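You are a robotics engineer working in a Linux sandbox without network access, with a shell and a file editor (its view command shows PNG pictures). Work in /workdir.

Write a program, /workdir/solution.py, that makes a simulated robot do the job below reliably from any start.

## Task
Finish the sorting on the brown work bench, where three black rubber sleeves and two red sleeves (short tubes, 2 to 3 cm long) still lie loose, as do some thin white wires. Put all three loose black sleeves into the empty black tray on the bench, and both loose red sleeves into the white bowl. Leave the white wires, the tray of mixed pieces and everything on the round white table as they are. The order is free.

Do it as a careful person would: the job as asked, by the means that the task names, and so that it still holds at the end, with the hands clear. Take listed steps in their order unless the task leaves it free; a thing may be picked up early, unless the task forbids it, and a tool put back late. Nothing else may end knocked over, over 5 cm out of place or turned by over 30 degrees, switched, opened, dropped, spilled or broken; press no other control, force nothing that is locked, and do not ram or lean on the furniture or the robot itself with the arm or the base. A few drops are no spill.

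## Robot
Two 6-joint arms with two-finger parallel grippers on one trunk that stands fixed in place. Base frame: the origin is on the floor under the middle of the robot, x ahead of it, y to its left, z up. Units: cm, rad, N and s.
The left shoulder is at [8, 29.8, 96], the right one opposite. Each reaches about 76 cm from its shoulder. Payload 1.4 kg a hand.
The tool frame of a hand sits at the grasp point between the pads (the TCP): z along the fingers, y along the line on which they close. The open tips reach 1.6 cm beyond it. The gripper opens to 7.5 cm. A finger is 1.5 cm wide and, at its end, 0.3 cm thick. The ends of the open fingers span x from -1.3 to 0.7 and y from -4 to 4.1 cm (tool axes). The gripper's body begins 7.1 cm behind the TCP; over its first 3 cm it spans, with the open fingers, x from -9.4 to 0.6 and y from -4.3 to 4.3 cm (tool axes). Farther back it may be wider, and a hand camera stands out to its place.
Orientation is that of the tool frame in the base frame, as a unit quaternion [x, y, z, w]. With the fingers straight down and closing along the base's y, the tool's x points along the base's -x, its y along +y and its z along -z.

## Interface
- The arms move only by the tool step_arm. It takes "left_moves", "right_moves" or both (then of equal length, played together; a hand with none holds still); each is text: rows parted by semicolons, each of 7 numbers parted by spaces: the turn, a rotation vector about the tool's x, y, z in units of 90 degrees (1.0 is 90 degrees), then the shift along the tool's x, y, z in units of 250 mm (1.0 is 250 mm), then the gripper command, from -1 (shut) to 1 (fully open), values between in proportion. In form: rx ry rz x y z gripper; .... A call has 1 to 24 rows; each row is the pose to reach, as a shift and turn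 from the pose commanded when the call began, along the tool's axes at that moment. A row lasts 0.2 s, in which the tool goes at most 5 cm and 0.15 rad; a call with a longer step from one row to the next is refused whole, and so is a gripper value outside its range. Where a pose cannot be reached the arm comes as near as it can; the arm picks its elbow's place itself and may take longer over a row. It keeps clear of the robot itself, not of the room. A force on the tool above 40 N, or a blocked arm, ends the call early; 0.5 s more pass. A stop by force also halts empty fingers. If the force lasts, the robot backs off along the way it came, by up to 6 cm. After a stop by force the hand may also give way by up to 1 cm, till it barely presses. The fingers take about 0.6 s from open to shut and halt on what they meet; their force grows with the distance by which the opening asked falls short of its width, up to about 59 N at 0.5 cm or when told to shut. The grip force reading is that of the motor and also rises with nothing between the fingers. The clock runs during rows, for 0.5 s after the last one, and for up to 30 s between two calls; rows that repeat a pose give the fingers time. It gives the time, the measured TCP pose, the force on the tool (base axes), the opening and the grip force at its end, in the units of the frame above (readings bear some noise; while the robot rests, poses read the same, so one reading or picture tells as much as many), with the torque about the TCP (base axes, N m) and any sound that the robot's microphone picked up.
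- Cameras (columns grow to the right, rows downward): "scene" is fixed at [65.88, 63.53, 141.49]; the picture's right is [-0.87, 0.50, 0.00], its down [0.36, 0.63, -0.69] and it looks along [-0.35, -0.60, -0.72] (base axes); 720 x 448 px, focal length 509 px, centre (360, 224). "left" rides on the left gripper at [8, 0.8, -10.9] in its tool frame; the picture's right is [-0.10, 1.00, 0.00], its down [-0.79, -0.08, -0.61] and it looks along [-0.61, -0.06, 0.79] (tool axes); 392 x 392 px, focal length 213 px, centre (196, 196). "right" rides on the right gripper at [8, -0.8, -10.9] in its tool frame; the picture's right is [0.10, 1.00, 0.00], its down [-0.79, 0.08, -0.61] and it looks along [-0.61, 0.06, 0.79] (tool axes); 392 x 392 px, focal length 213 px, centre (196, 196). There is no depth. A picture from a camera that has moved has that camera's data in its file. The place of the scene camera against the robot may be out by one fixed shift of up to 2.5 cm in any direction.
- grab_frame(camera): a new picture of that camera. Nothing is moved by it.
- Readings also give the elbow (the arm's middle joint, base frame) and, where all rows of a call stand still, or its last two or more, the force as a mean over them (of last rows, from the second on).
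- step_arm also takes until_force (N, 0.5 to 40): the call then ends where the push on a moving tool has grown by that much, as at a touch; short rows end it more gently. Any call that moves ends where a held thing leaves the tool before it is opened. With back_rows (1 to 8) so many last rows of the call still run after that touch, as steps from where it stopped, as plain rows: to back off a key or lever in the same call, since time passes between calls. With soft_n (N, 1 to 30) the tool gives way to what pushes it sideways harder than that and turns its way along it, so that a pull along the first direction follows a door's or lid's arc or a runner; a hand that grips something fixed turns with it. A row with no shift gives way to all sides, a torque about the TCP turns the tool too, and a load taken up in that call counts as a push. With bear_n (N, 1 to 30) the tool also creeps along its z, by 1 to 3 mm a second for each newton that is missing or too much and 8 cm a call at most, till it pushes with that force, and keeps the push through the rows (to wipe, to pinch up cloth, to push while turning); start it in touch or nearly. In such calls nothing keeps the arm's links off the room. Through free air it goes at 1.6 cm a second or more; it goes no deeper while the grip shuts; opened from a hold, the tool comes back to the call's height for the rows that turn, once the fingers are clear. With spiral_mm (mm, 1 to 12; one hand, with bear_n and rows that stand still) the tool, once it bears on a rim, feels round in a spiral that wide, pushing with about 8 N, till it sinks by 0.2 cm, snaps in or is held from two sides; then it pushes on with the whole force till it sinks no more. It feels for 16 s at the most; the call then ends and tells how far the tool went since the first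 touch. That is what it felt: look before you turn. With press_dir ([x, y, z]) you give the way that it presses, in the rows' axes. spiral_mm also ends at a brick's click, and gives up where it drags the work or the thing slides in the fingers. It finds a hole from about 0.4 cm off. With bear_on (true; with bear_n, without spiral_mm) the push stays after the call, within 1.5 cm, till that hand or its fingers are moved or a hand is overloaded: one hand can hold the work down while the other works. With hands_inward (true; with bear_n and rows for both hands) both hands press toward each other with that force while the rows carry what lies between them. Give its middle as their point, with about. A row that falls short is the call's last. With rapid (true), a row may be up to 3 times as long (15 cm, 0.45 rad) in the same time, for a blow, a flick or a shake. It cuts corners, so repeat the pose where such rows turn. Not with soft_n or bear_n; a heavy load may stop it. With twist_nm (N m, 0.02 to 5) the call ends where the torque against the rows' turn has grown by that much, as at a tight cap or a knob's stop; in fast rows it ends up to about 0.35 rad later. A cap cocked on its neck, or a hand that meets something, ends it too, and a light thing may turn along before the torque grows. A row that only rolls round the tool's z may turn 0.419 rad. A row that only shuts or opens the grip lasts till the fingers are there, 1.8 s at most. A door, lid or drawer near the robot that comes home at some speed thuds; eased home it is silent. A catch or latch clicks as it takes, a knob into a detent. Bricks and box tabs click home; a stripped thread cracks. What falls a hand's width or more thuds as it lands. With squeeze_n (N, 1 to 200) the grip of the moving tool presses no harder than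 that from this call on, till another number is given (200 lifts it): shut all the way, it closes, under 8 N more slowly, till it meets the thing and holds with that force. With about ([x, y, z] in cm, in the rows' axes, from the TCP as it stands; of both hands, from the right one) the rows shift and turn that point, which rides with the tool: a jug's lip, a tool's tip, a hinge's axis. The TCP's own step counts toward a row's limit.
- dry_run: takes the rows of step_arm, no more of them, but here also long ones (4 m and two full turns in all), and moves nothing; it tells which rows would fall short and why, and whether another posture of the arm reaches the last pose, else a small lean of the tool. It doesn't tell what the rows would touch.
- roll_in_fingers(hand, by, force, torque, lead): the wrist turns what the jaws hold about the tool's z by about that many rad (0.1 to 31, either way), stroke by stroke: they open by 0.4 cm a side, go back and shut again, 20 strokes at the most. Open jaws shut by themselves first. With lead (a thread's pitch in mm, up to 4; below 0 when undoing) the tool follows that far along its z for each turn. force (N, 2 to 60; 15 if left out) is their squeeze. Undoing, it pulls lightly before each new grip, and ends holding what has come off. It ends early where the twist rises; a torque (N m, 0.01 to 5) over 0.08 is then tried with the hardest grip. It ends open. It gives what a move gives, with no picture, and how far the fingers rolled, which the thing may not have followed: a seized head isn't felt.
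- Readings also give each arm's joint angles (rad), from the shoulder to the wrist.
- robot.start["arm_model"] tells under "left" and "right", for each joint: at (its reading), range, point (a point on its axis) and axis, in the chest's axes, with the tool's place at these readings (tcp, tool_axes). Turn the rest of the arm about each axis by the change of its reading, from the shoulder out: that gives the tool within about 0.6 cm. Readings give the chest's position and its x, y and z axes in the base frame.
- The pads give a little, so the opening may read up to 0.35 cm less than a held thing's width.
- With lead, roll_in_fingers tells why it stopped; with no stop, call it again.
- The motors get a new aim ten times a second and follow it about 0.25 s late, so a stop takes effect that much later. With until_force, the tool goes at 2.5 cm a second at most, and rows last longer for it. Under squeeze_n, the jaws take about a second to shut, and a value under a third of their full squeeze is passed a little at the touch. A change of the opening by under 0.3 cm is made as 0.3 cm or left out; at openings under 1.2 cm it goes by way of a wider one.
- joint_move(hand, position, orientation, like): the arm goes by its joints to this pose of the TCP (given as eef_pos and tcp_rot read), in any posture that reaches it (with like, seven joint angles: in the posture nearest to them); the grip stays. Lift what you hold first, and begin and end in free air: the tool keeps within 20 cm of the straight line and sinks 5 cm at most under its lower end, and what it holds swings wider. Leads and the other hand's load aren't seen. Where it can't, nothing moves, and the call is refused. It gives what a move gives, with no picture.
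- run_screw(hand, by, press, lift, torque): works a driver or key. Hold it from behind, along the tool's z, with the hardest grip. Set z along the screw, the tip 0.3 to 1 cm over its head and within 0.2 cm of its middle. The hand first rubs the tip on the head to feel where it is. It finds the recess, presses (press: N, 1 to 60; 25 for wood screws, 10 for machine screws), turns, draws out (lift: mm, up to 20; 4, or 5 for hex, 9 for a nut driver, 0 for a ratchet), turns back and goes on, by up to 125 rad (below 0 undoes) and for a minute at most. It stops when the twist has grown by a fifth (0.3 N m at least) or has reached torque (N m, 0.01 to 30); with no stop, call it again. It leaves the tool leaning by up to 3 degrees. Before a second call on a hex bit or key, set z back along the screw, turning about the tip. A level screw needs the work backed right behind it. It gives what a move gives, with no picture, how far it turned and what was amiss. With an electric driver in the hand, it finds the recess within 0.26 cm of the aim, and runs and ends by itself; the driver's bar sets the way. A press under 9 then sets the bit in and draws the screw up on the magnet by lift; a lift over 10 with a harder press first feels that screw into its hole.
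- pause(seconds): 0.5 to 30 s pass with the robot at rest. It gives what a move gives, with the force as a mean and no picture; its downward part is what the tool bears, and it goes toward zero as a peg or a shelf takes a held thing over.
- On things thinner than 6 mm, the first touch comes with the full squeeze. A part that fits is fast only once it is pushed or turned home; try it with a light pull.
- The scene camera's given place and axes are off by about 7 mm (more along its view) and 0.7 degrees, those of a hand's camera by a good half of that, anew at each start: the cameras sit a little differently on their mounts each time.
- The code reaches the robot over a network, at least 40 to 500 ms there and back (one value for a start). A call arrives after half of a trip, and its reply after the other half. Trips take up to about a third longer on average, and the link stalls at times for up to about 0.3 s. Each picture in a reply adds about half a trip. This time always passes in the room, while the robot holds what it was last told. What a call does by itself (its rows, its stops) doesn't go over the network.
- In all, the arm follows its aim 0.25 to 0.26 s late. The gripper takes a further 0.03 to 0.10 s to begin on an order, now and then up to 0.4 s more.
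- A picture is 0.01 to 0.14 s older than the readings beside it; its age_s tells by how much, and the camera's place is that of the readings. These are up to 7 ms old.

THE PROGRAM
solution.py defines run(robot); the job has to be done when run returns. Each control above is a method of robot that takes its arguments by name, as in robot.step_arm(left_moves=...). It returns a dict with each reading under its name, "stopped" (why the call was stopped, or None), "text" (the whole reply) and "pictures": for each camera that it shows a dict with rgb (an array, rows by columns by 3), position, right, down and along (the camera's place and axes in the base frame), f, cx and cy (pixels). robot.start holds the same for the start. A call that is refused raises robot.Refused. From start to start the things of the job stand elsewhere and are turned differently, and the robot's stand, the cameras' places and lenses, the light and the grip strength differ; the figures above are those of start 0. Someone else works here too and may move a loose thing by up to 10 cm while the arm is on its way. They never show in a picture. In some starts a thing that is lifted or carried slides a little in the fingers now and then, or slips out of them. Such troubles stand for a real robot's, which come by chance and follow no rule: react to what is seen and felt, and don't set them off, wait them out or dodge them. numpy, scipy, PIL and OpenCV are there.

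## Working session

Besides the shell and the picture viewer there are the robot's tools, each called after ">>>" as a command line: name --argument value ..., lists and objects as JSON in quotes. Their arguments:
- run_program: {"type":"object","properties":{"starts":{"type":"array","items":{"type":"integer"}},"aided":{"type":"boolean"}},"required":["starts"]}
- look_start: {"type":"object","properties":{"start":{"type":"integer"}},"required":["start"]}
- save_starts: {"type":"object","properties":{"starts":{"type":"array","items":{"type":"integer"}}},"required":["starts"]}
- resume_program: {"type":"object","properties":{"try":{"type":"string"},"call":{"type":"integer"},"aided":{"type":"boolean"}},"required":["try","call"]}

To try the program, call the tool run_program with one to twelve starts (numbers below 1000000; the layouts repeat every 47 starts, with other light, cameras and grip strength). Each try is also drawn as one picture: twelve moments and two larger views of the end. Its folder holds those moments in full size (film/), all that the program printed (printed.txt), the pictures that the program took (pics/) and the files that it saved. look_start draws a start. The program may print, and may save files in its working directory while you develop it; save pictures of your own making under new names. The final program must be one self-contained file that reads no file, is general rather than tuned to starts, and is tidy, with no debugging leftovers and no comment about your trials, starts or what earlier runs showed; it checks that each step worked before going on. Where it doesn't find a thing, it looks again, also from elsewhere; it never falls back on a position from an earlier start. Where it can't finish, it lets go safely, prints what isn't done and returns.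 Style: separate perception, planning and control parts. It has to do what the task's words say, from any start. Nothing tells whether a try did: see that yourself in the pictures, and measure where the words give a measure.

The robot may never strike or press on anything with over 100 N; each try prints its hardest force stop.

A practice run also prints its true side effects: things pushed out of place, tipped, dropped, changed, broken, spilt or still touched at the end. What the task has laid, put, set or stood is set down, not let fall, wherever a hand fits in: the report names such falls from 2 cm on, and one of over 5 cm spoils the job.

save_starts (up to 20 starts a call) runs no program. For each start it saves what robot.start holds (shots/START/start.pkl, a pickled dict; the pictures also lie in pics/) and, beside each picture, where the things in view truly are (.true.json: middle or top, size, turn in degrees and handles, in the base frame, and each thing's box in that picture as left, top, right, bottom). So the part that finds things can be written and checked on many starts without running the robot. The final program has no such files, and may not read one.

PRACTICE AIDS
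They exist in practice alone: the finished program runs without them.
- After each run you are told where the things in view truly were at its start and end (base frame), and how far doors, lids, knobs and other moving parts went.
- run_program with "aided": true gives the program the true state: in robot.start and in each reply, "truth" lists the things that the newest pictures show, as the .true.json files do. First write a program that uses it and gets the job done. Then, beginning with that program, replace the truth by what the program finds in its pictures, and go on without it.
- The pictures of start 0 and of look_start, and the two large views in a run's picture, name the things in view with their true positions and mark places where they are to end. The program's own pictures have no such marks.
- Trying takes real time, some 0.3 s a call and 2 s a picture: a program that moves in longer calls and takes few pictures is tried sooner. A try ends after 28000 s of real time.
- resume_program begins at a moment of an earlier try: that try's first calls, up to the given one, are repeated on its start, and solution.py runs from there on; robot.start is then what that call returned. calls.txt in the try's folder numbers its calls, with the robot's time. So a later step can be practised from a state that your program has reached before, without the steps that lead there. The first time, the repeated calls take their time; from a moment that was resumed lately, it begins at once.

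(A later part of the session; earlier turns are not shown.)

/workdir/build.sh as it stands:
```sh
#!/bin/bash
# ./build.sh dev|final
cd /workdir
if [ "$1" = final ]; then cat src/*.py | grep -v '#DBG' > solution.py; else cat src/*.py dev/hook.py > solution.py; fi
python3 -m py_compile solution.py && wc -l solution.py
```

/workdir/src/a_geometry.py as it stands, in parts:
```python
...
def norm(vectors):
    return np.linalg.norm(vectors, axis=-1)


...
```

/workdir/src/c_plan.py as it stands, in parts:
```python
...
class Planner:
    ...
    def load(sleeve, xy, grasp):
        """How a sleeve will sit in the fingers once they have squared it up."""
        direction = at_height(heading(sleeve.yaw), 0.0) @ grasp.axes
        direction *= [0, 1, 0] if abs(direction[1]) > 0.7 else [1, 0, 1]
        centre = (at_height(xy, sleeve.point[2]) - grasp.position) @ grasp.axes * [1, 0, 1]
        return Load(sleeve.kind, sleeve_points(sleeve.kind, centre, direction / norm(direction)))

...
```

```bash
cd /workdir; cat src/e_task.py; cat dev/hook.py; cat dev/ed.py; sed -n 125,145p runs/015_start17/calls.txt
```

```text
# ---------------------------------------------------------------------------------------------
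# The job
# ---------------------------------------------------------------------------------------------

class Sorter:
    MAX_MOVES, MAX_SEARCHES = 20, 8
    LOOKING_GRIP = 2.8

    def __init__(self, robot):
        self.robot = robot
        self.arms = {side: Arm(robot, side) for side in SIDES}
        self.world = WorldModel(robot.start, self.arms)
        self.planner = Planner(self.world)
        self.parked = set()
        self.load = None
        self.sorted = {kind: [] for kind in JOB}
        self.cells = at_height(grid(range(30, 82, 3), range(-48, 49, 3)), BENCH_Z)
        self.unseen = np.ones(len(self.cells))

    # Moving about

    def pose(self, side):
        return self.world.tool_pose(side, self.arms[side].posture)

    def rise(self, side):
        position, axes = self.pose(side)
        if position[2] + lowest(axes, self.planner.hand) < TRAVEL_Z - 1.5:
            self.arms[side].follow(self.planner.shaft(side, position, axes), pace=0.5)

    def travel(self, side, goal):
        for other in SIDES:
            if other != side:
                self.park(other)
        self.parked.discard(side)
        self.fly(side, goal)

    def fly(self, side, goal):
        self.rise(side)
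        self.arms[side].follow(self.planner.route(side, self.arms[side].command, goal))

    def park(self, side):
        if side not in self.parked:
            self.fly(side, self.planner.parking(side))
            self.arms[side].anchor()
            self.parked.add(side)

    # Looking

    def look(self, source):
        for side in SIDES.keys() - self.parked:
            self.arms[side].settle()
        rgb = self.robot.grab_frame(camera=source)["pictures"][source]["rgb"]
        hands = {side: (arm.posture, arm.opening) for side, arm in self.arms.items()}
        picture, seen = self.world.observe(source, rgb, hands)
        self.unseen[picture.shows(self.cells)] *= 0.4 if source == "scene" else 0.15
        print(' ', N(), 'look', source, ' '.join(f"{t.kind[:2]}{xy.round(1)}" + '*' * (t.seen == 1) for t, xy in seen.items())) #DBG
        return seen

    def explore(self, side, eagerness):
        """Look with a hand from a new place, at what has been seen least or only once."""
        doubtful = [sleeve.point for sleeve in self.world.present(*JOB) if sleeve.seen == 1]
        worth = np.concatenate([self.unseen / self.unseen.sum(), np.full(len(doubtful), 0.15)])
        goal = self.planner.viewpoint(side, self.arms[side].posture,
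                                      np.vstack([self.cells, *doubtful]), eagerness * worth)
        self.travel(side, goal)
        self.unseen[self.planner.in_view(side, goal, self.cells)] *= 0.6
        return self.look(side)

    def survey(self):
        for side, arm in self.arms.items():
            arm.grip = self.LOOKING_GRIP
            self.park(side)
        self.look("scene")
        for side in SIDES:
            for _ in range(4):
                self.explore(side, 3)

    def search(self):
        for side in sorted(SIDES, key=self.parked.__contains__):
            self.explore(side, 15)
            self.explore(side, 15)
        self.look("scene")

    def suspect(self, place):
        """Near a place, a sleeve may have come to lie since the bench was last seen."""
        nearness = np.exp(-(norm(self.cells[:, :2] - place[:2]) / 13) ** 2)
        self.unseen = np.maximum(self.unseen, 0.02 + nearness)

    def loose(self, kind):
        return [sleeve for sleeve in self.world.present(kind) if sleeve.seen > 1]

    # Moving one sleeve

    def choose(self):
        """The easiest next move: an arm, a sleeve, and whether it only passes the sleeve on."""
        options, planner = [], self.planner
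        for kind, (name, _) in JOB.items():
            sleeves = self.loose(kind)
            if not sleeves or not self.world.vessel(name):
                continue
            load, costs = Load(kind, sleeve_points(kind, PINCH, np.array([1, 0, 0]))), {}
            for side in SIDES:
                release = self.plan_release(side, load)
                costs[side] = release.cost if release else np.inf
            relay = min(costs.values()) + 4
            for sleeve, (side, arm) in itertools.product(sleeves, self.arms.items()):
                grasp = planner.grasp(side, sleeve, sleeve.xy, arm.posture)
                if grasp and relay < np.inf:
                    cost = grasp.cost + min(costs[side], relay) + (side in self.parked)
                    options.append((cost + 3 / sleeve.seen, side, sleeve, costs[side] > relay))
                    print('    option', sleeve.kind, sleeve.xy, side, round(grasp.cost, 1), round(costs[side], 1)) #DBG
        return min(options, key=lambda option: option[0])[1:] if options else None

    def plan_release(self, side, load):
        vessel = self.world.vessel(JOB[load.kind][0])
        return self.planner.into_vessel(side, load, vessel, self.sorted[load.kind],
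                                        self.arms[side].posture)

    def close_in(self, side, sleeve):
        """Go to just over a sleeve, looking and planning anew until the hand is lined up."""
        arm, xy, looked = self.arms[side], sleeve.xy, False
        for _ in range(7):
            grasp = self.planner.grasp(side, sleeve, xy, arm.posture)
            if not grasp:
                raise Setback("no way to grasp the sleeve")
            position, axes = self.pose(side)
            offset = grasp.hover - position
            over = looked and np.abs(axes - grasp.axes).max() < 0.3 and norm(offset[:2]) < 2.5
            print('   grasp', side, xy, 'cost %.1f' % grasp.cost, 'z', grasp.axes[:, 2], 'y', grasp.axes[:, 1], round(grasp.opening, 1), TRUE(sleeve.kind, xy, sleeve.yaw)) #DBG
            if over and norm(offset) < 2:
                return sleeve, xy, grasp
            arm.grip = grasp.opening
            if over:
                arm.follow([*self.planner.shaft(side, grasp.hover, grasp.axes)[::-1],
                            self.world.posture_for(side, grasp.hover, grasp.axes)], pace=0.5)
            else:
                self.travel(side, self.planner.raised(side, grasp.hover, grasp.axes))
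                self.look("scene")
            seen = [(thing, place) for thing, place in self.look(side).items()
                    if thing.kind == sleeve.kind and norm(place - xy) < 2.5]
            if not seen:
                sleeve.present = False
                self.planner.tried.append(grasp)
                raise Setback("the sleeve is not where it was")
            (sleeve, xy), looked = min(seen, key=lambda item: norm(item[1] - xy)), True
        raise Setback("the hand did not line up with the sleeve")

    def pick(self, side, sleeve):
        arm, world = self.arms[side], self.world
        sleeve, xy, grasp = self.close_in(side, sleeve)
        self.planner.tried.append(grasp)
        arm.grip = grasp.opening
        arm.follow([world.posture_for(side, grasp.position + 1.7 * UP, grasp.axes)], pace=0.4)
        touch = arm.feel_down(world.posture_for(side, grasp.position, grasp.axes), 1.2)
        position, axes = self.pose(side)
        fingers = hand_points(grasp.opening)
        tip = fingers[(fingers @ axes[2]).argmin()]
        print('   touch', side, touch is not None, 'tip height %.2f' % (position[2] + axes[2] @ tip - BENCH_Z), 'off', (position + axes @ PINCH)[:2] - xy, 'r %.0f' % norm((position - arm.kinematics.base)[:2])) #DBG
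        if position[2] + axes[2] @ tip > BENCH_Z + 1.3:
            raise Setback("the hand met something over the sleeve")
        if touch is not None:
            world.note_touch(side, touch, tip, BENCH_Z)
        self.load = self.planner.load(sleeve, xy, grasp)
        arm.pinch(self.load.width)
        print('  ', N(), 'grip', arm.opening, arm.reading[side + '_finger_force'], HELD(self, side)) #DBG
        if not arm.holding:
            raise Setback("the fingers shut on nothing")
        sleeve.present = False
        self.rise(side)
        print('  ', N(), 'lifted', arm.opening, HELD(self, side), self.load.points.mean(0)) #DBG
        self.check_grip(side)

    def check_grip(self, side):
        if not self.arms[side].holding:
            raise Setback("the sleeve slipped out")

    def confirm_vessel(self, side, name):
        """See the vessel afresh: from here, by the scene camera, or else from higher up."""
        for source in (side, "scene"):
            if any(thing.kind == name for thing in self.look(source)):
                return True
        position, axes = self.pose(side)
        self.travel(side, self.planner.raised(side, position - 8 * axes[:, 2], axes, TRAVEL_Z + 10))
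        return any(thing.kind == name for thing in self.look(side))

    def deliver(self, side):
        name, confirmed = JOB[self.load.kind][0], False
        for _ in range(5):
            release = self.plan_release(side, self.load)
            if not release:
                raise Setback(f"the {name} is out of reach")
            vessel = self.world.vessel(name)
            planned_for = vessel.xy
            print('   release', release.position, 'cost %.1f' % release.cost, 'z', release.axes[:, 2], 'x', release.axes[:, 0], TRUE(vessel.kind, vessel.xy, vessel.yaw)) #DBG
            self.travel(side, self.planner.raised(side, release.position, release.axes))
            self.check_grip(side)
            if confirmed:
                self.set_down(side, release)
                return
            confirmed = (self.confirm_vessel(side, name)
                         and norm(self.world.vessel(name).xy - planned_for) < 1.5)
        raise Setback(f"the {name} was not found again")

    def lay_aside(self, side):
        """Set the sleeve down in the middle of the bench, or else where it was picked up."""
        release = (self.planner.onto_bench(side, self.load, self.arms[side].posture)
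                   or self.planner.tried[-1])
        self.travel(side, self.planner.raised(side, release.position, release.axes))
        self.set_down(side, release)

    def set_down(self, side, release):
        arm = self.arms[side]
        arm.follow(self.planner.shaft(side, release.position, release.axes)[::-1], pace=0.4)
        arm.feel_down(self.world.posture_for(side, release.position, release.axes), 0.0)
        print('  ', N(), 'down', self.pose(side)[0] - release.position, HELD(self, side)) #DBG
        self.check_grip(side)
        if self.pose(side)[0][2] > release.position[2] + 1.7:
            raise Setback("the hand met something on its way down")
        arm.set_grip(release.opening)
        print('  ', N(), 'open', HELD(self, side)) #DBG
        if arm.opening < self.load.width + 0.3:
            raise Setback("the fingers did not open")
        self.note_release(release.position + release.axes @ PINCH)

    def note_release(self, place):
        """The sleeve has left the fingers at a place: inside its vessel, it counts as sorted."""
        vessel = self.world.vessel(JOB[self.load.kind][0])
        if VESSELS[vessel.kind].outside(vessel.in_plan(place)) < -1.5 and place[2] < TRAVEL_Z:
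            self.sorted[self.load.kind].append(place[:2] - vessel.xy)
        self.suspect(place)
        self.load = None

    def move(self, side, sleeve, relay):
        print(N(), 'PICK', sleeve.kind, sleeve.xy, side, relay) #DBG
        self.pick(side, sleeve)
        if relay:
            self.lay_aside(side)
        else:
            self.deliver(side)
        self.rise(side)
        self.look(side)

    # Setbacks

    def attempt(self, step, *arguments):
        """Do a step; if it fails, get the hands empty and clear. Tells whether it worked."""
        try:
            step(*arguments)
            return True
        except Setback as setback:
            print(f"Setback: {setback}")
        for _ in range(3):
            with contextlib.suppress(Setback):
                for side in sorted(SIDES.keys() - self.parked):
                    self.recover(side)
                break
        return False

    def recover(self, side):
        arm = self.arms[side]
        position, axes = self.pose(side)
        self.suspect(position)
        arm.settle()
        if not arm.holding:
            if self.load:
                self.note_release(position + axes @ PINCH)
            arm.set_grip(max(arm.grip, 1.8))
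        self.rise(side)
        arm.anchor()
        self.look(side)
        self.look("scene")
        if arm.holding:
            self.lay_aside(side)
            self.rise(side)

    # The whole job

    def missing(self):
        """How many sleeves of each kind are not put away, or are seen lying loose."""
        counts = {kind: max(count - len(self.sorted[kind]), len(self.loose(kind)))
                  for kind, (_, count) in JOB.items()}
        return {kind: count for kind, count in counts.items() if count > 0}

    def sort(self):
        """Work until a last search of the bench finds nothing left, or nothing helps."""
        if not any(self.attempt(self.survey) for _ in range(3)):
            return
        moves = searches = 0
        while moves < self.MAX_MOVES and searches < self.MAX_SEARCHES and not self.load:
            choice = self.choose()
            if choice:
                moves += 1
                self.attempt(self.move, *choice)
            else:
                searches += 1
                if self.attempt(self.search) and not self.missing():
                    return

    def finish(self):
        for side in sorted(SIDES.keys() - self.parked):
            self.attempt(self.park, side)
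        for kind, count in self.missing().items():
            print(f"Not done: {count} {kind} sleeve(s) not put into the {JOB[kind][0]}.")
        if not self.missing():
            print("Done: the black sleeves are in the tray and the red ones in the bowl.")


def run(robot):
    sorter = Sorter(robot)
    sorter.sort()
    sorter.finish()

# ---- dev harness
import sys as _sys, pickle as _pickle, traceback as _tb, time as _time
_run=run
class _Rec:
    def __init__(s,robot):
        s._r=robot; s.start=robot.start; s.Refused=robot.Refused; s.log=[('start',{},robot.start)]
    def __getattr__(s,n):
        def f(**k):
            try: r=getattr(s._r,n)(**k)
            except s.Refused as e:
                s.log.append((n,k,str(e))); print('REFUSED',n,e); raise
            s.log.append((n,k,r)); return r
        return f
def run(robot):
    np.set_printoptions(precision=2,suppress=True,linewidth=200)
    rec=_Rec(robot); old=_sys.stdout; _sys.stdout=open('out.txt','w'); globals()['REC']=rec
    try: _run(rec)
    except Exception: _tb.print_exc(file=_sys.stdout); _tb.print_exc(file=old)
    finally:
        _sys.stdout.close(); _sys.stdout=old
        _pickle.dump(rec.log,open('log.pkl','wb'))
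def N(): return '[%d t%.0f]'%(len(REC.log)-1,[r for _,_,r in REC.log if isinstance(r,dict) and 'clock' in r][-1]['clock'])
def _truth(): 
    r=REC.log[-1][2]; return r.get('truth',[]) if isinstance(r,dict) else []
def TRUE(kind,xy,yaw):
    T=[t for t in _truth() if kind in t['name']]
    if not T: return ''
    t=min(T,key=lambda t:norm(xy-t['centre'][:2])); m=90 if kind=='tray' else 180
    return 'ERR %s yaw %.0f'%((xy-t['centre'][:2]).round(2),(np.degrees(yaw)-t['yaw']+m/2)%m-m/2)
def HELD(S,side):
    p,A=S.pose(side); T=[t for t in _truth() if 'sleeve' in t['name']]
    if not T: return ''
    t=min(T,key=lambda t:norm(p-t['centre'])); return 'TRUE at %s in tool %s'%(t['centre'],((t['centre']-p)@A).round(2))
def edit(f,*pairs):
    f='/workdir/src/'+f+'.py'; s=open(f).read()
    for a,b in pairs:
        assert s.count(a)>=1,(f,a); s=s.replace(a,b)
    open(f,'w').write(s)
125 242.1 s step_arm
126 243.4 s step_arm
127 243.8 s grab_frame
128 246.5 s step_arm
129 247.8 s step_arm
130 249.1 s step_arm
131 250.4 s step_arm
132 251.8 s step_arm
133 253.1 s step_arm
134 254.4 s step_arm
135 255.7 s step_arm
136 257.1 s step_arm
137 259.1 s step_arm
138 261.2 s step_arm
139 262.6 s step_arm
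140 264.7 s step_arm
141 267.0 s step_arm
142 268.2 s joint_move
143 269.5 s step_arm
144 269.9 s grab_frame
145 271.8 s step_arm
```

```bash
cd /workdir; cat > dev/ev.py <<'EOF'
import sys,pickle,glob,numpy as np
for d in sys.argv[1:]:
  for p in sorted(glob.glob('runs/'+d+'/log.pkl')):
    L=pickle.load(open(p,'rb'))
    for i,(n,k,r) in enumerate(L):
        if isinstance(r,dict) and r.get('stopped'):
            print('=====',p,i)
            for j in range(i-2,i+3):
                n,k,r=L[j]
                side='left' if 'left_moves' in k else 'right'
                print(j,n,{a:b for a,b in k.items() if 'moves' not in a},r['clock'],r[side+'_eef_pos'],r[side+'_contact_force'],r[side+'_opening'],r[side+'_finger_force'],r['stopped'])
                T=[t for t in r.get('truth',[]) if 'sleeve' in t['name']]
                if T:
                    t=min(T,key=lambda t:np.linalg.norm(np.array(r[side+'_eef_pos'])-t['centre'])); print('      ',t['name'],t['centre'],t.get('yaw'))
            print(L[i][2]['text'][:900])
EOF
python3 dev/ev.py '015_*' '013_*'
```

```text
===== runs/015_start17/log.pkl 137
135 step_arm {} 255.7 [40.35, 25.52, 73.48] [-2.2, 0.2, 9.6] 2.49 0.2 None
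       red sleeve [40.5, 25.7, 72.4] -174.0
136 step_arm {} 257.1 [40.34, 25.48, 73.54] [2.2, -0.1, 2.4] 2.49 0.1 None
       red sleeve [40.5, 25.7, 72.4] -174.0
137 step_arm {'squeeze_n': 6} 259.1 [40.94, 25.64, 74.3] [-2.6, 1.5, 2.7] 0.81 0.1 stopped in row 1 (left hand): the force on the tool passed its limit at 40 N (the readings are from after the stop); the commanded pose is now the measured one
       red sleeve [40.2, 26.2, 72.4] 173.0
138 step_arm {'squeeze_n': 16} 261.2 [40.91, 25.65, 74.22] [-1.2, 0.6, 2.5] 0.0 45.4 None
       red sleeve [40.2, 26.2, 72.4] 173.0
139 step_arm {} 262.6 [40.9, 25.65, 74.21] [-0.3, 0.8, 1.6] 0.0 44.9 None
       red sleeve [40.2, 26.2, 72.4] 173.0
clock: 259.1
left_eef_pos: [40.94, 25.64, 74.3]
left_tcp_rot: [-0.053, 0.999, 0.008, 0.004]
left_contact_force: [-2.6, 1.5, 2.7]
left_mean force: [0.18, 0.45, 4.46]
left_moment: [0.04, -0.02, 0.0]
left_opening: 0.81
left_finger_force: 0.1
left_joint angles: [0.106, 0.77, 0.0, 1.758, 0.607, 1.588, 0.213]
left_elbow: [26.29, 27.8, 114.88]
right_eef_pos: [22.05, -35.98, 97.01]
right_tcp_rot: [0.18, 0.984, -0.001, -0.001]
right_contact_force: [0.1, 0.8, 0.4]
right_mean force: [1.35, 0.38, 0.36]
right_moment: [-0.01, -0.02, 0.01]
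right_opening: 2.19
right_finger_force: 0.1
right_joint angles: [-0.356, -0.216, 0.0, 2.056, 1.302, 1.573, 0.005]
right_elbow: [2.6, -28.68, 121.8]
left joints allow a turn about the tool's z of: [2.269, -1.92]
chest position: [-0.01, 0.02, 96.0]
chest axes: [[1.0, 0.0, 0.0], [0.0, 1.0, 0.0], [0.0, 0.0, 1.0]]
stops so far: 1, the hardest at 40 N
stopped in row 1 (lef
===== runs/015_start52/log.pkl 161
159 step_arm {} 283.5 [35.33, -38.52, 73.55] [-2.9, 1.8, 11.3] 2.98 0.4 None
       black sleeve [35.4, -38.2, 72.6] -135.0
160 step_arm {} 284.7 [35.33, -38.55, 73.68] [0.2, 0.4, 1.9] 2.96 0.8 None
       black sleeve [35.4, -38.2, 72.6] -135.0
161 step_arm {'squeeze_n': 6} 287.4 [36.0, -38.73, 74.41] [1.1, 0.4, 5.9] 0.62 35.0 stopped in row 3 (right hand): the force on the tool passed its limit at 40 N (the readings are from after the stop); the commanded pose is now the measured one
       black sleeve [36.0, -38.7, 72.7] -135.0
162 step_arm {'squeeze_n': 16} 289.2 [35.99, -38.74, 74.41] [0.8, -0.6, 5.2] 0.62 35.1 None
       black sleeve [36.0, -38.7, 72.7] -135.0
163 step_arm {} 291.7 [34.91, -38.58, 82.09] [0.2, -0.2, -2.0] 0.62 35.1 None
       black sleeve [34.8, -38.5, 80.3] -135.0
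clock: 287.4
left_eef_pos: [22.02, 35.93, 96.99]
left_tcp_rot: [-0.179, 0.984, -0.002, 0.0]
left_contact_force: [0.8, -0.1, -1.3]
left_mean force: [0.07, 0.11, -0.19]
left_moment: [0.0, -0.02, -0.06]
left_opening: 2.84
left_finger_force: 0.2
left_joint angles: [-0.36, -0.218, 0.0, 2.059, 1.302, 1.567, 0.0]
left_elbow: [2.49, 28.69, 121.8]
right_eef_pos: [36.0, -38.73, 74.41]
right_tcp_rot: [-0.386, 0.922, -0.029, 0.01]
right_contact_force: [1.1, 0.4, 5.9]
right_mean force: [0.14, 0.36, 2.5]
right_moment: [0.03, 0.03, 0.0]
right_opening: 0.62
right_finger_force: 35.0
right_joint angles: [-0.148, 0.585, 0.0, 2.117, 0.391, 1.609, -0.942]
right_elbow: [22.41, -32.39, 118.01]
right joints allow a turn about the tool's z of: [3.142, -1.047]
chest position: [-0.02, 0.02, 96.0]
chest axes: [[1.0, 0.0, 0.0001], [0.0, 1.0, -0.0001], [-0.0001, 0.0001, 1.0]]
stops so far: 1, the hardest at 40 N
stop
===== runs/013_start11/log.pkl 52
50 step_arm {} 106.7 [44.29, -1.3, 73.66] [-6.0, -2.8, 5.1] 2.82 0.3 None
       black sleeve [44.4, -1.1, 72.6] -13.0
51 step_arm {} 107.8 [44.28, -1.28, 73.71] [-5.1, -2.9, 2.5] 2.79 0.1 None
       black sleeve [44.4, -1.1, 72.6] -13.0
52 step_arm {'squeeze_n': 14} 110.0 [44.22, -1.33, 73.99] [-0.1, -0.6, -0.6] 0.82 12.3 stopped in row 1 (right hand): the force on the tool passed its limit at 40 N (the readings are from after the stop); the commanded pose is now the measured one
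       black sleeve [44.2, -1.3, 72.9] -12.0
53 step_arm {} 111.2 [44.22, -1.33, 73.98] [1.0, -0.2, 0.0] 0.82 11.8 None
       black sleeve [44.2, -1.3, 72.9] -12.0
54 step_arm {} 113.6 [43.95, -1.62, 82.06] [-4.7, -3.9, -1.9] 0.82 12.1 None
       black sleeve [43.9, -1.5, 80.9] -12.0
clock: 110.0
left_eef_pos: [22.16, 36.13, 96.92]
left_tcp_rot: [-0.174, 0.985, 0.002, 0.002]
left_contact_force: [-0.4, -0.1, -0.8]
left_mean force: [1.14, 0.34, 0.14]
left_moment: [0.02, -0.01, -0.02]
left_opening: 2.86
left_finger_force: 0.2
left_joint angles: [-0.356, -0.216, 0.0, 2.059, 1.293, 1.574, -0.007]
left_elbow: [2.6, 28.71, 121.81]
right_eef_pos: [44.22, -1.33, 73.99]
right_tcp_rot: [0.096, 0.995, -0.01, -0.006]
right_contact_force: [-0.1, -0.6, -0.6]
right_mean force: [-3.82, -2.07, 2.64]
right_moment: [0.04, 0.0, 0.0]
right_opening: 0.82
right_finger_force: 12.3
right_joint angles: [0.581, 1.244, 0.0, 0.829, 1.091, 1.58, 0.775]
right_elbow: [28.6, -15.21, 104.5]
right joints allow a turn about the tool's z of: [1.222, -2.967]
chest position: [0.01, 0.01, 95.99]
chest axes: [[1.0, 0.0, 0.0], [0.0, 1.0, 0.0], [0.0, 0.0, 1.0]]
stops so far: 1, the hardest at 40 N
stopped in r
===== runs/013_start5/log.pkl 88
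86 step_arm {} 154.4 [31.75, -28.49, 73.51] [1.2, -1.2, 0.1] 2.96 0.0 None
       black sleeve [32.6, -28.3, 72.6] 102.0
87 step_arm {} 155.4 [31.96, -28.51, 73.6] [1.5, -0.6, -2.6] 2.96 0.1 None
       black sleeve [32.6, -28.3, 72.6] 102.0
88 step_arm {'squeeze_n': 14} 157.8 [31.73, -28.58, 73.8] [1.2, 0.2, 2.2] 0.68 30.6 stopped in row 2 (right hand): the force on the tool passed its limit at 40 N (the readings are from after the stop); the commanded pose is now the measured one
       black sleeve [31.7, -28.0, 72.5] 101.0
89 step_arm {} 158.9 [31.73, -28.58, 73.8] [0.0, -0.7, 0.8] 0.68 31.4 None
       black sleeve [31.7, -28.0, 72.5] 101.0
90 step_arm {} 161.1 [31.56, -28.48, 82.49] [2.0, -2.1, -2.0] 0.68 30.3 None
       black sleeve [31.5, -27.9, 81.1] 101.0
clock: 157.8
left_eef_pos: [22.06, 36.15, 97.0]
left_tcp_rot: [-0.176, 0.984, 0.002, 0.001]
left_contact_force: [-0.5, -0.6, -0.7]
left_mean force: [0.61, 0.22, -0.03]
left_moment: [0.03, 0.01, -0.01]
left_opening: 2.79
left_finger_force: 0.0
left_joint angles: [-0.36, -0.215, 0.0, 2.058, 1.299, 1.574, -0.007]
left_elbow: [2.61, 28.7, 121.81]
right_eef_pos: [31.73, -28.58, 73.8]
right_tcp_rot: [0.628, 0.778, -0.014, 0.006]
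right_contact_force: [1.2, 0.2, 2.2]
right_mean force: [-0.01, -0.62, -0.18]
right_moment: [0.02, 0.04, 0.01]
right_opening: 0.68
right_finger_force: 30.6
right_joint angles: [-0.089, 0.468, 0.0, 2.37, 0.309, 1.602, 1.269]
right_elbow: [19.91, -31.21, 119.6]
right joints allow a turn about the tool's z of: [0.698, -3.491]
chest position: [-0.01, -0.01, 96.0]
chest axes: [[1.0, 0.0, 0.0], [0.0, 1.0, 0.0], [0.0, 0.0, 1.0]]
stops so far: 1, the hardest at 40 N
stopped in 
```

```bash
cd /workdir; cat > dev/hook_slip.py <<'EOF'

# ---- dev: imitate a sleeve slipping out during a carry
import random as _random
class _Slip:
    def __init__(s,robot):
        s._r=robot; s.start=robot.start; s.Refused=robot.Refused; s.last=robot.start; s.n=0
        s.rng=_random.Random(int(robot.start['pictures']['scene']['rgb'].sum())); s.when={s.rng.randint(1,4),s.rng.randint(8,16)}
    def __getattr__(s,n):
        def f(**k):
            if n=='step_arm':
                side='left' if 'left_moves' in k else 'right'; rows=k[side+'_moves'].split(';')
                if float(rows[0].split()[-1])==-1 and s.last[side+'_opening']>0.4 and len(rows)>=5 and 'squeeze_n' not in k:
                    s.n+=1
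                    if s.n in s.when:
                        m=s.rng.randint(2,len(rows)-1)
                        r=s._r.step_arm(**{side+'_moves':';'.join(rows[:m])})
                        print('INJECTED SLIP at',r[side+'_eef_pos'])
                        s._r.step_arm(**{side+'_moves':';'.join(['0 0 0 0 0 0 -0.1']*2)})
                        r=s._r.step_arm(**{side+'_moves':';'.join(['0 0 0 0 0 0 -1']*5)})
                        r['stopped']='the held thing left the tool'; s.last=r; return r
            r=getattr(s._r,n)(**k)
            if 'left_opening' in r: s.last=r
            return r
        return f
_run2=run
def run(robot): _run2(_Slip(robot))
EOF
./build.sh dev; cat dev/hook_slip.py >> solution.py; python3 -m py_compile solution.py; cat dev/stat.py
```

```text
1489 solution.py
import re,glob,sys,numpy as np
v=lambda s:np.array([float(x) for x in s.replace(',',' ').split()])
for fn in sorted(sum((glob.glob(f'runs/{a}*/out.txt') for a in sys.argv[1:]),[])):
    o=[]
    for l in open(fn):
        if 'PICK' in l: cur=l.split()[3][0]+l.split()[-2][0].upper()+('(relay)' if 'True' in l else '')
        if l.strip().startswith('grasp'): g=re.search(r'cost (\S+)',l)[1]
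        if 'tip height' in l: cur+=' g'+g+' h'+re.search(r'height (\S+)',l)[1]+('' if 'True' in l else '!NOTOUCH')
        m=re.search(r'TRUE at \[(.*?)\] in tool \[(.*?)\]',l)
        if m and 'lifted' in l: a=v(m[2])
        if m and '] down' in l: cur+=' s%.1f'%np.linalg.norm(v(m[2])-a)+'T'*('True' in l); z=v(m[1])[2]
        if m and '] open' in l: o.append(cur+' f%.1f'%(z-v(m[1])[2]))
        if not m and '] open' in l: o.append(cur)
        if 'Setback' in l or 'Traceback' in l or 'Not done' in l: o.append('!!'+l.strip()[:110])
    print(fn[5:-8],' | '.join(o))
```

>>> run_program --starts '[54,55,56,57,58,59,60,61]' --aided true

```text
start 54: the program ran to its end; ended at 641 s after 402 calls; force stops 0; side effects: none; picture: runs/016_start54/film.png
truly, at the start (base frame, cm): black sleeve middle [43.2, 17.6, 72.6], turned 124.0 degrees; spare tray middle [71.1, -8.4, 74.7], turned -35.0 degrees; black sleeve middle [49.2, -4.8, 72.6], turned -118.0 degrees; black sleeve middle [50.0, -18.4, 72.6], turned -88.0 degrees; red sleeve middle [46.5, 28.7, 72.4], turned -89.0 degrees; cereal bowl middle [60.2, 20.3, 75.4], turned 126.0 degrees; red sleeve middle [60.1, 38.1, 72.4], turned -100.0 degrees; white wire middle [44.0, 13.2, 72.1], turned 0.0 degrees; white wire middle [48.0, -22.3, 72.1], turned -30.0 degrees
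truly, at the end (base frame, cm): black sleeve middle [71.7, -5.8, 73.0], turned 171.0 degrees; spare tray middle [71.1, -8.4, 74.7], turned -35.0 degrees; black sleeve middle [70.5, -9.0, 73.0], turned -142.0 degrees; black sleeve middle [76.2, -6.6, 73.0], turned -162.0 degrees; red sleeve middle [59.0, 21.5, 73.2], turned -56.0 degrees; cereal bowl middle [60.2, 20.3, 75.4], turned 126.0 degrees; red sleeve middle [61.3, 18.8, 73.2], turned -96.0 degrees; white wire middle [48.0, -22.3, 72.1], turned -30.0 degrees; white wire middle [44.0, 13.2, 72.1], turned 0.0 degrees

start 55: the program ran to its end; ended at 1083 s after 556 calls; force stops 0; side effects: wire was pushed out of place; picture: runs/016_start55/film.png
truly, at the start (base frame, cm): black sleeve middle [33.4, 5.1, 72.6], turned -173.0 degrees; spare tray middle [65.7, -9.8, 74.7], turned -109.0 degrees; black sleeve middle [50.4, -2.2, 72.6], turned 164.0 degrees; black sleeve middle [35.3, -21.6, 72.6], turned -102.0 degrees; red sleeve middle [53.7, 27.6, 72.4], turned -20.0 degrees; cereal bowl middle [64.8, 11.6, 75.4], turned -109.0 degrees; red sleeve middle [50.8, 22.1, 72.4], turned -38.0 degrees; white wire middle [39.4, 15.5, 72.1], turned 0.0 degrees; white wire middle [43.4, -20.0, 72.1], turned -30.0 degrees; white wire middle [53.4, -18.0, 72.1], turned -90.0 degrees
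truly, at the end (base frame, cm): black sleeve middle [62.8, -10.1, 73.0], turned 159.0 degrees; spare tray middle [65.7, -9.8, 74.7], turned -109.0 degrees; black sleeve middle [65.6, -7.0, 73.0], turned 131.0 degrees; black sleeve middle [53.3, -14.3, 72.6], turned 30.0 degrees; red sleeve middle [66.9, 10.7, 73.2], turned -2.0 degrees; cereal bowl middle [64.8, 11.6, 75.4], turned -109.0 degrees; red sleeve middle [65.4, 11.8, 73.2], turned -12.0 degrees; white wire middle [39.4, 15.5, 72.1], turned 0.0 degrees; white wire middle [43.4, -20.0, 72.1], turned -30.0 degrees; kitchen scale middle [40.0, -72.0, 80.9], turned -90.0 degrees; white wire middle [54.0, -18.0, 72.1], turned -83.0 degrees
truly, parts that move: spray bottle trigger turns from 0 (shut) to 20 (open) degrees: -0 at the start, -0 to -0 on the way, -0 at the end

start 56: the program ran to its end; ended at 582 s after 349 calls; force stops 0; side effects: none; picture: runs/016_start56/film.png
truly, at the start (base frame, cm): black sleeve middle [45.9, -7.7, 72.6], turned 1.0 degrees; spare tray middle [66.9, -27.4, 74.7], turned -144.0 degrees; black sleeve middle [49.2, -18.7, 72.6], turned -9.0 degrees; black sleeve middle [40.8, -29.4, 72.6], turned -141.0 degrees; red sleeve middle [51.2, 11.7, 72.4], turned 116.0 degrees; cereal bowl middle [62.3, 1.6, 75.4], turned -87.0 degrees; red sleeve middle [49.5, 4.9, 72.4], turned 130.0 degrees; white wire middle [39.0, -7.7, 72.1], turned 0.0 degrees; white wire middle [43.0, -43.2, 72.1], turned -30.0 degrees; white wire middle [53.0, -41.2, 72.1], turned -90.0 degrees
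truly, at the end (base frame, cm): black sleeve middle [65.0, -25.9, 73.0], turned -11.0 degrees; spare tray middle [66.8, -28.3, 74.7], turned -143.0 degrees; black sleeve middle [67.6, -29.9, 73.0], turned -19.0 degrees; black sleeve middle [62.9, -27.9, 73.0], turned -162.0 degrees; red sleeve middle [61.0, 0.9, 73.2], turned 167.0 degrees; cereal bowl middle [62.3, 1.6, 75.4], turned -87.0 degrees; red sleeve middle [63.6, 3.3, 73.2], turned 26.0 degrees; white wire middle [43.0, -43.2, 72.1], turned -30.0 degrees; white wire middle [53.0, -41.2, 72.1], turned -90.0 degrees; white wire middle [39.0, -7.7, 72.1], turned 0.0 degrees

start 57: the program ran to its end; ended at 710 s after 364 calls; force stops 0; side effects: none; picture: runs/016_start57/film.png
truly, at the start (base frame, cm): black sleeve middle [44.8, -3.4, 72.6], turned 21.0 degrees; spare tray middle [71.8, -7.4, 74.7], turned 119.0 degrees; black sleeve middle [53.7, -4.5, 72.6], turned -70.0 degrees; black sleeve middle [40.7, -7.8, 72.6], turned 139.0 degrees; red sleeve middle [45.1, 6.2, 72.4], turned 121.0 degrees; cereal bowl middle [73.0, 13.5, 75.4], turned 86.0 degrees; red sleeve middle [67.0, 25.0, 72.4], turned -5.0 degrees; white wire middle [48.3, 10.5, 72.1], turned 0.0 degrees; white wire middle [52.3, -25.0, 72.1], turned -30.0 degrees; white wire middle [62.3, -23.0, 72.1], turned -90.0 degrees
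truly, at the end (base frame, cm): black sleeve middle [72.2, -2.8, 73.0], turned -40.0 degrees; spare tray middle [72.1, -7.3, 74.7], turned 119.0 degrees; black sleeve middle [73.0, -9.1, 73.0], turned -167.0 degrees; black sleeve middle [71.1, -5.7, 73.0], turned 2.0 degrees; red sleeve middle [75.1, 12.8, 73.2], turned 165.0 degrees; cereal bowl middle [73.0, 13.5, 75.4], turned 86.0 degrees; red sleeve middle [73.3, 15.2, 73.2], turned -5.0 degrees; white wire middle [52.3, -25.0, 72.1], turned -30.0 degrees; white wire middle [48.3, 10.5, 72.1], turned 0.0 degrees

start 58: the program ran to its end; ended at 646 s after 358 calls; force stops 0; side effects: none; picture: runs/016_start58/film.png
truly, at the start (base frame, cm): black sleeve middle [55.0, -6.9, 72.6], turned -160.0 degrees; spare tray middle [68.5, -7.1, 74.7], turned -166.0 degrees; black sleeve middle [44.4, -1.1, 72.6], turned -13.0 degrees; black sleeve middle [55.7, -21.1, 72.6], turned 167.0 degrees; red sleeve middle [60.2, 8.0, 72.4], turned 94.0 degrees; cereal bowl middle [62.0, 26.2, 75.4], turned -74.0 degrees; red sleeve middle [44.7, 26.0, 72.4], turned -84.0 degrees; white wire middle [49.0, 10.3, 72.1], turned 0.0 degrees; white wire middle [53.0, -25.2, 72.1], turned -30.0 degrees
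truly, at the end (base frame, cm): black sleeve middle [68.2, -10.5, 73.0], turned -167.0 degrees; spare tray middle [68.5, -7.1, 74.7], turned -166.0 degrees; black sleeve middle [68.7, -4.7, 73.0], turned -3.0 degrees; black sleeve middle [70.3, -7.5, 73.0], turned -162.0 degrees; red sleeve middle [62.9, 28.2, 73.2], turned 83.0 degrees; cereal bowl middle [62.0, 26.2, 75.4], turned -74.0 degrees; red sleeve middle [62.1, 26.0, 73.2], turned -147.0 degrees; white wire middle [53.0, -25.2, 72.1], turned -30.0 degrees; white wire middle [49.0, 10.3, 72.1], turned 0.0 degrees

start 59: the program ran to its end; ended at 661 s after 354 calls; force stops 0; side effects: none; picture: runs/016_start59/film.png
truly, at the start (base frame, cm): black sleeve middle [39.3, 14.1, 72.6], turned -165.0 degrees; spare tray middle [71.2, -2.1, 74.7], turned 70.0 degrees; black sleeve middle [46.1, -1.6, 72.6], turned 73.0 degrees; black sleeve middle [42.7, -17.6, 72.6], turned -69.0 degrees; red sleeve middle [49.7, 29.2, 72.4], turned 140.0 degrees; cereal bowl middle [62.3, 18.8, 75.4], turned -7.0 degrees; red sleeve middle [57.9, 29.3, 72.4], turned -174.0 degrees; white wire middle [44.0, 17.4, 72.1], turned 0.0 degrees; white wire middle [48.0, -18.1, 72.1], turned -30.0 degrees; white wire middle [58.0, -16.1, 72.1], turned -90.0 degrees
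truly, at the end (base frame, cm): black sleeve middle [70.1, 0.9, 73.0], turned 164.0 degrees; spare tray middle [71.2, -2.1, 74.7], turned 70.0 degrees; black sleeve middle [74.8, -0.3, 73.0], turned -17.0 degrees; black sleeve middle [71.5, -2.0, 73.0], turned 24.0 degrees; red sleeve middle [62.5, 19.0, 73.2], turned 129.0 degrees; cereal bowl middle [62.3, 18.8, 75.4], turned -7.0 degrees; red sleeve middle [61.7, 17.1, 73.2], turned -129.0 degrees; white wire middle [44.0, 17.4, 72.1], turned 0.0 degrees; white wire middle [48.0, -18.1, 72.1], turned -30.0 degrees

start 60: the program ran to its end; ended at 746 s after 366 calls; force stops 0; side effects: none; picture: runs/016_start60/film.png
truly, at the start (base frame, cm): black sleeve middle [50.4, -2.2, 72.6], turned -148.0 degrees; spare tray middle [80.3, -15.8, 74.7], turned 173.0 degrees; black sleeve middle [59.4, -22.9, 72.6], turned 34.0 degrees; black sleeve middle [41.6, -19.8, 72.6], turned -156.0 degrees; red sleeve middle [48.0, 18.5, 72.4], turned -51.0 degrees; cereal bowl middle [70.9, 4.8, 75.4], turned -61.0 degrees; red sleeve middle [49.5, 23.6, 72.4], turned -178.0 degrees; white wire middle [54.1, 5.5, 72.1], turned 0.0 degrees; white wire middle [58.1, -30.0, 72.1], turned -30.0 degrees; white wire middle [68.1, -28.0, 72.1], turned -90.0 degrees
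truly, at the end (base frame, cm): black sleeve middle [77.7, -20.7, 73.0], turned 158.0 degrees; spare tray middle [80.3, -15.8, 74.7], turned 173.0 degrees; black sleeve middle [77.6, -15.6, 73.0], turned -18.0 degrees; black sleeve middle [77.9, -17.6, 73.0], turned -166.0 degrees; red sleeve middle [73.0, 4.1, 73.2], turned -23.0 degrees; cereal bowl middle [70.9, 4.8, 75.4], turned -61.0 degrees; red sleeve middle [72.1, 2.9, 73.2], turned 175.0 degrees; white wire middle [58.1, -30.0, 72.1], turned -30.0 degrees

start 61: the program ran to its end; ended at 662 s after 361 calls; force stops 0; side effects: none; picture: runs/016_start61/film.png
truly, at the start (base frame, cm): black sleeve middle [40.0, 8.2, 72.6], turned 177.0 degrees; spare tray middle [69.4, -12.7, 74.7], turned -27.0 degrees; black sleeve middle [46.7, 0.1, 72.6], turned 173.0 degrees; black sleeve middle [47.8, -10.0, 72.6], turned 66.0 degrees; red sleeve middle [49.8, 36.9, 72.4], turned -42.0 degrees; cereal bowl middle [71.6, 17.3, 75.4], turned -62.0 degrees; red sleeve middle [59.5, 31.4, 72.4], turned -118.0 degrees; white wire middle [44.0, 14.4, 72.1], turned 0.0 degrees; white wire middle [48.0, -21.1, 72.1], turned -30.0 degrees
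truly, at the end (base frame, cm): black sleeve middle [68.3, -13.9, 73.0], turned 146.0 degrees; spare tray middle [69.5, -13.0, 74.7], turned -27.0 degrees; black sleeve middle [69.9, -7.9, 73.0], turned 158.0 degrees; black sleeve middle [69.3, -10.3, 73.0], turned -57.0 degrees; red sleeve middle [73.9, 17.3, 73.2], turned -8.0 degrees; cereal bowl middle [71.6, 17.3, 75.4], turned -62.0 degrees; red sleeve middle [71.5, 17.0, 73.2], turned 169.0 degrees; white wire middle [48.0, -21.1, 72.1], turned -30.0 degrees; white wire middle [44.0, 14.4, 72.1], turned 0.0 degrees
```

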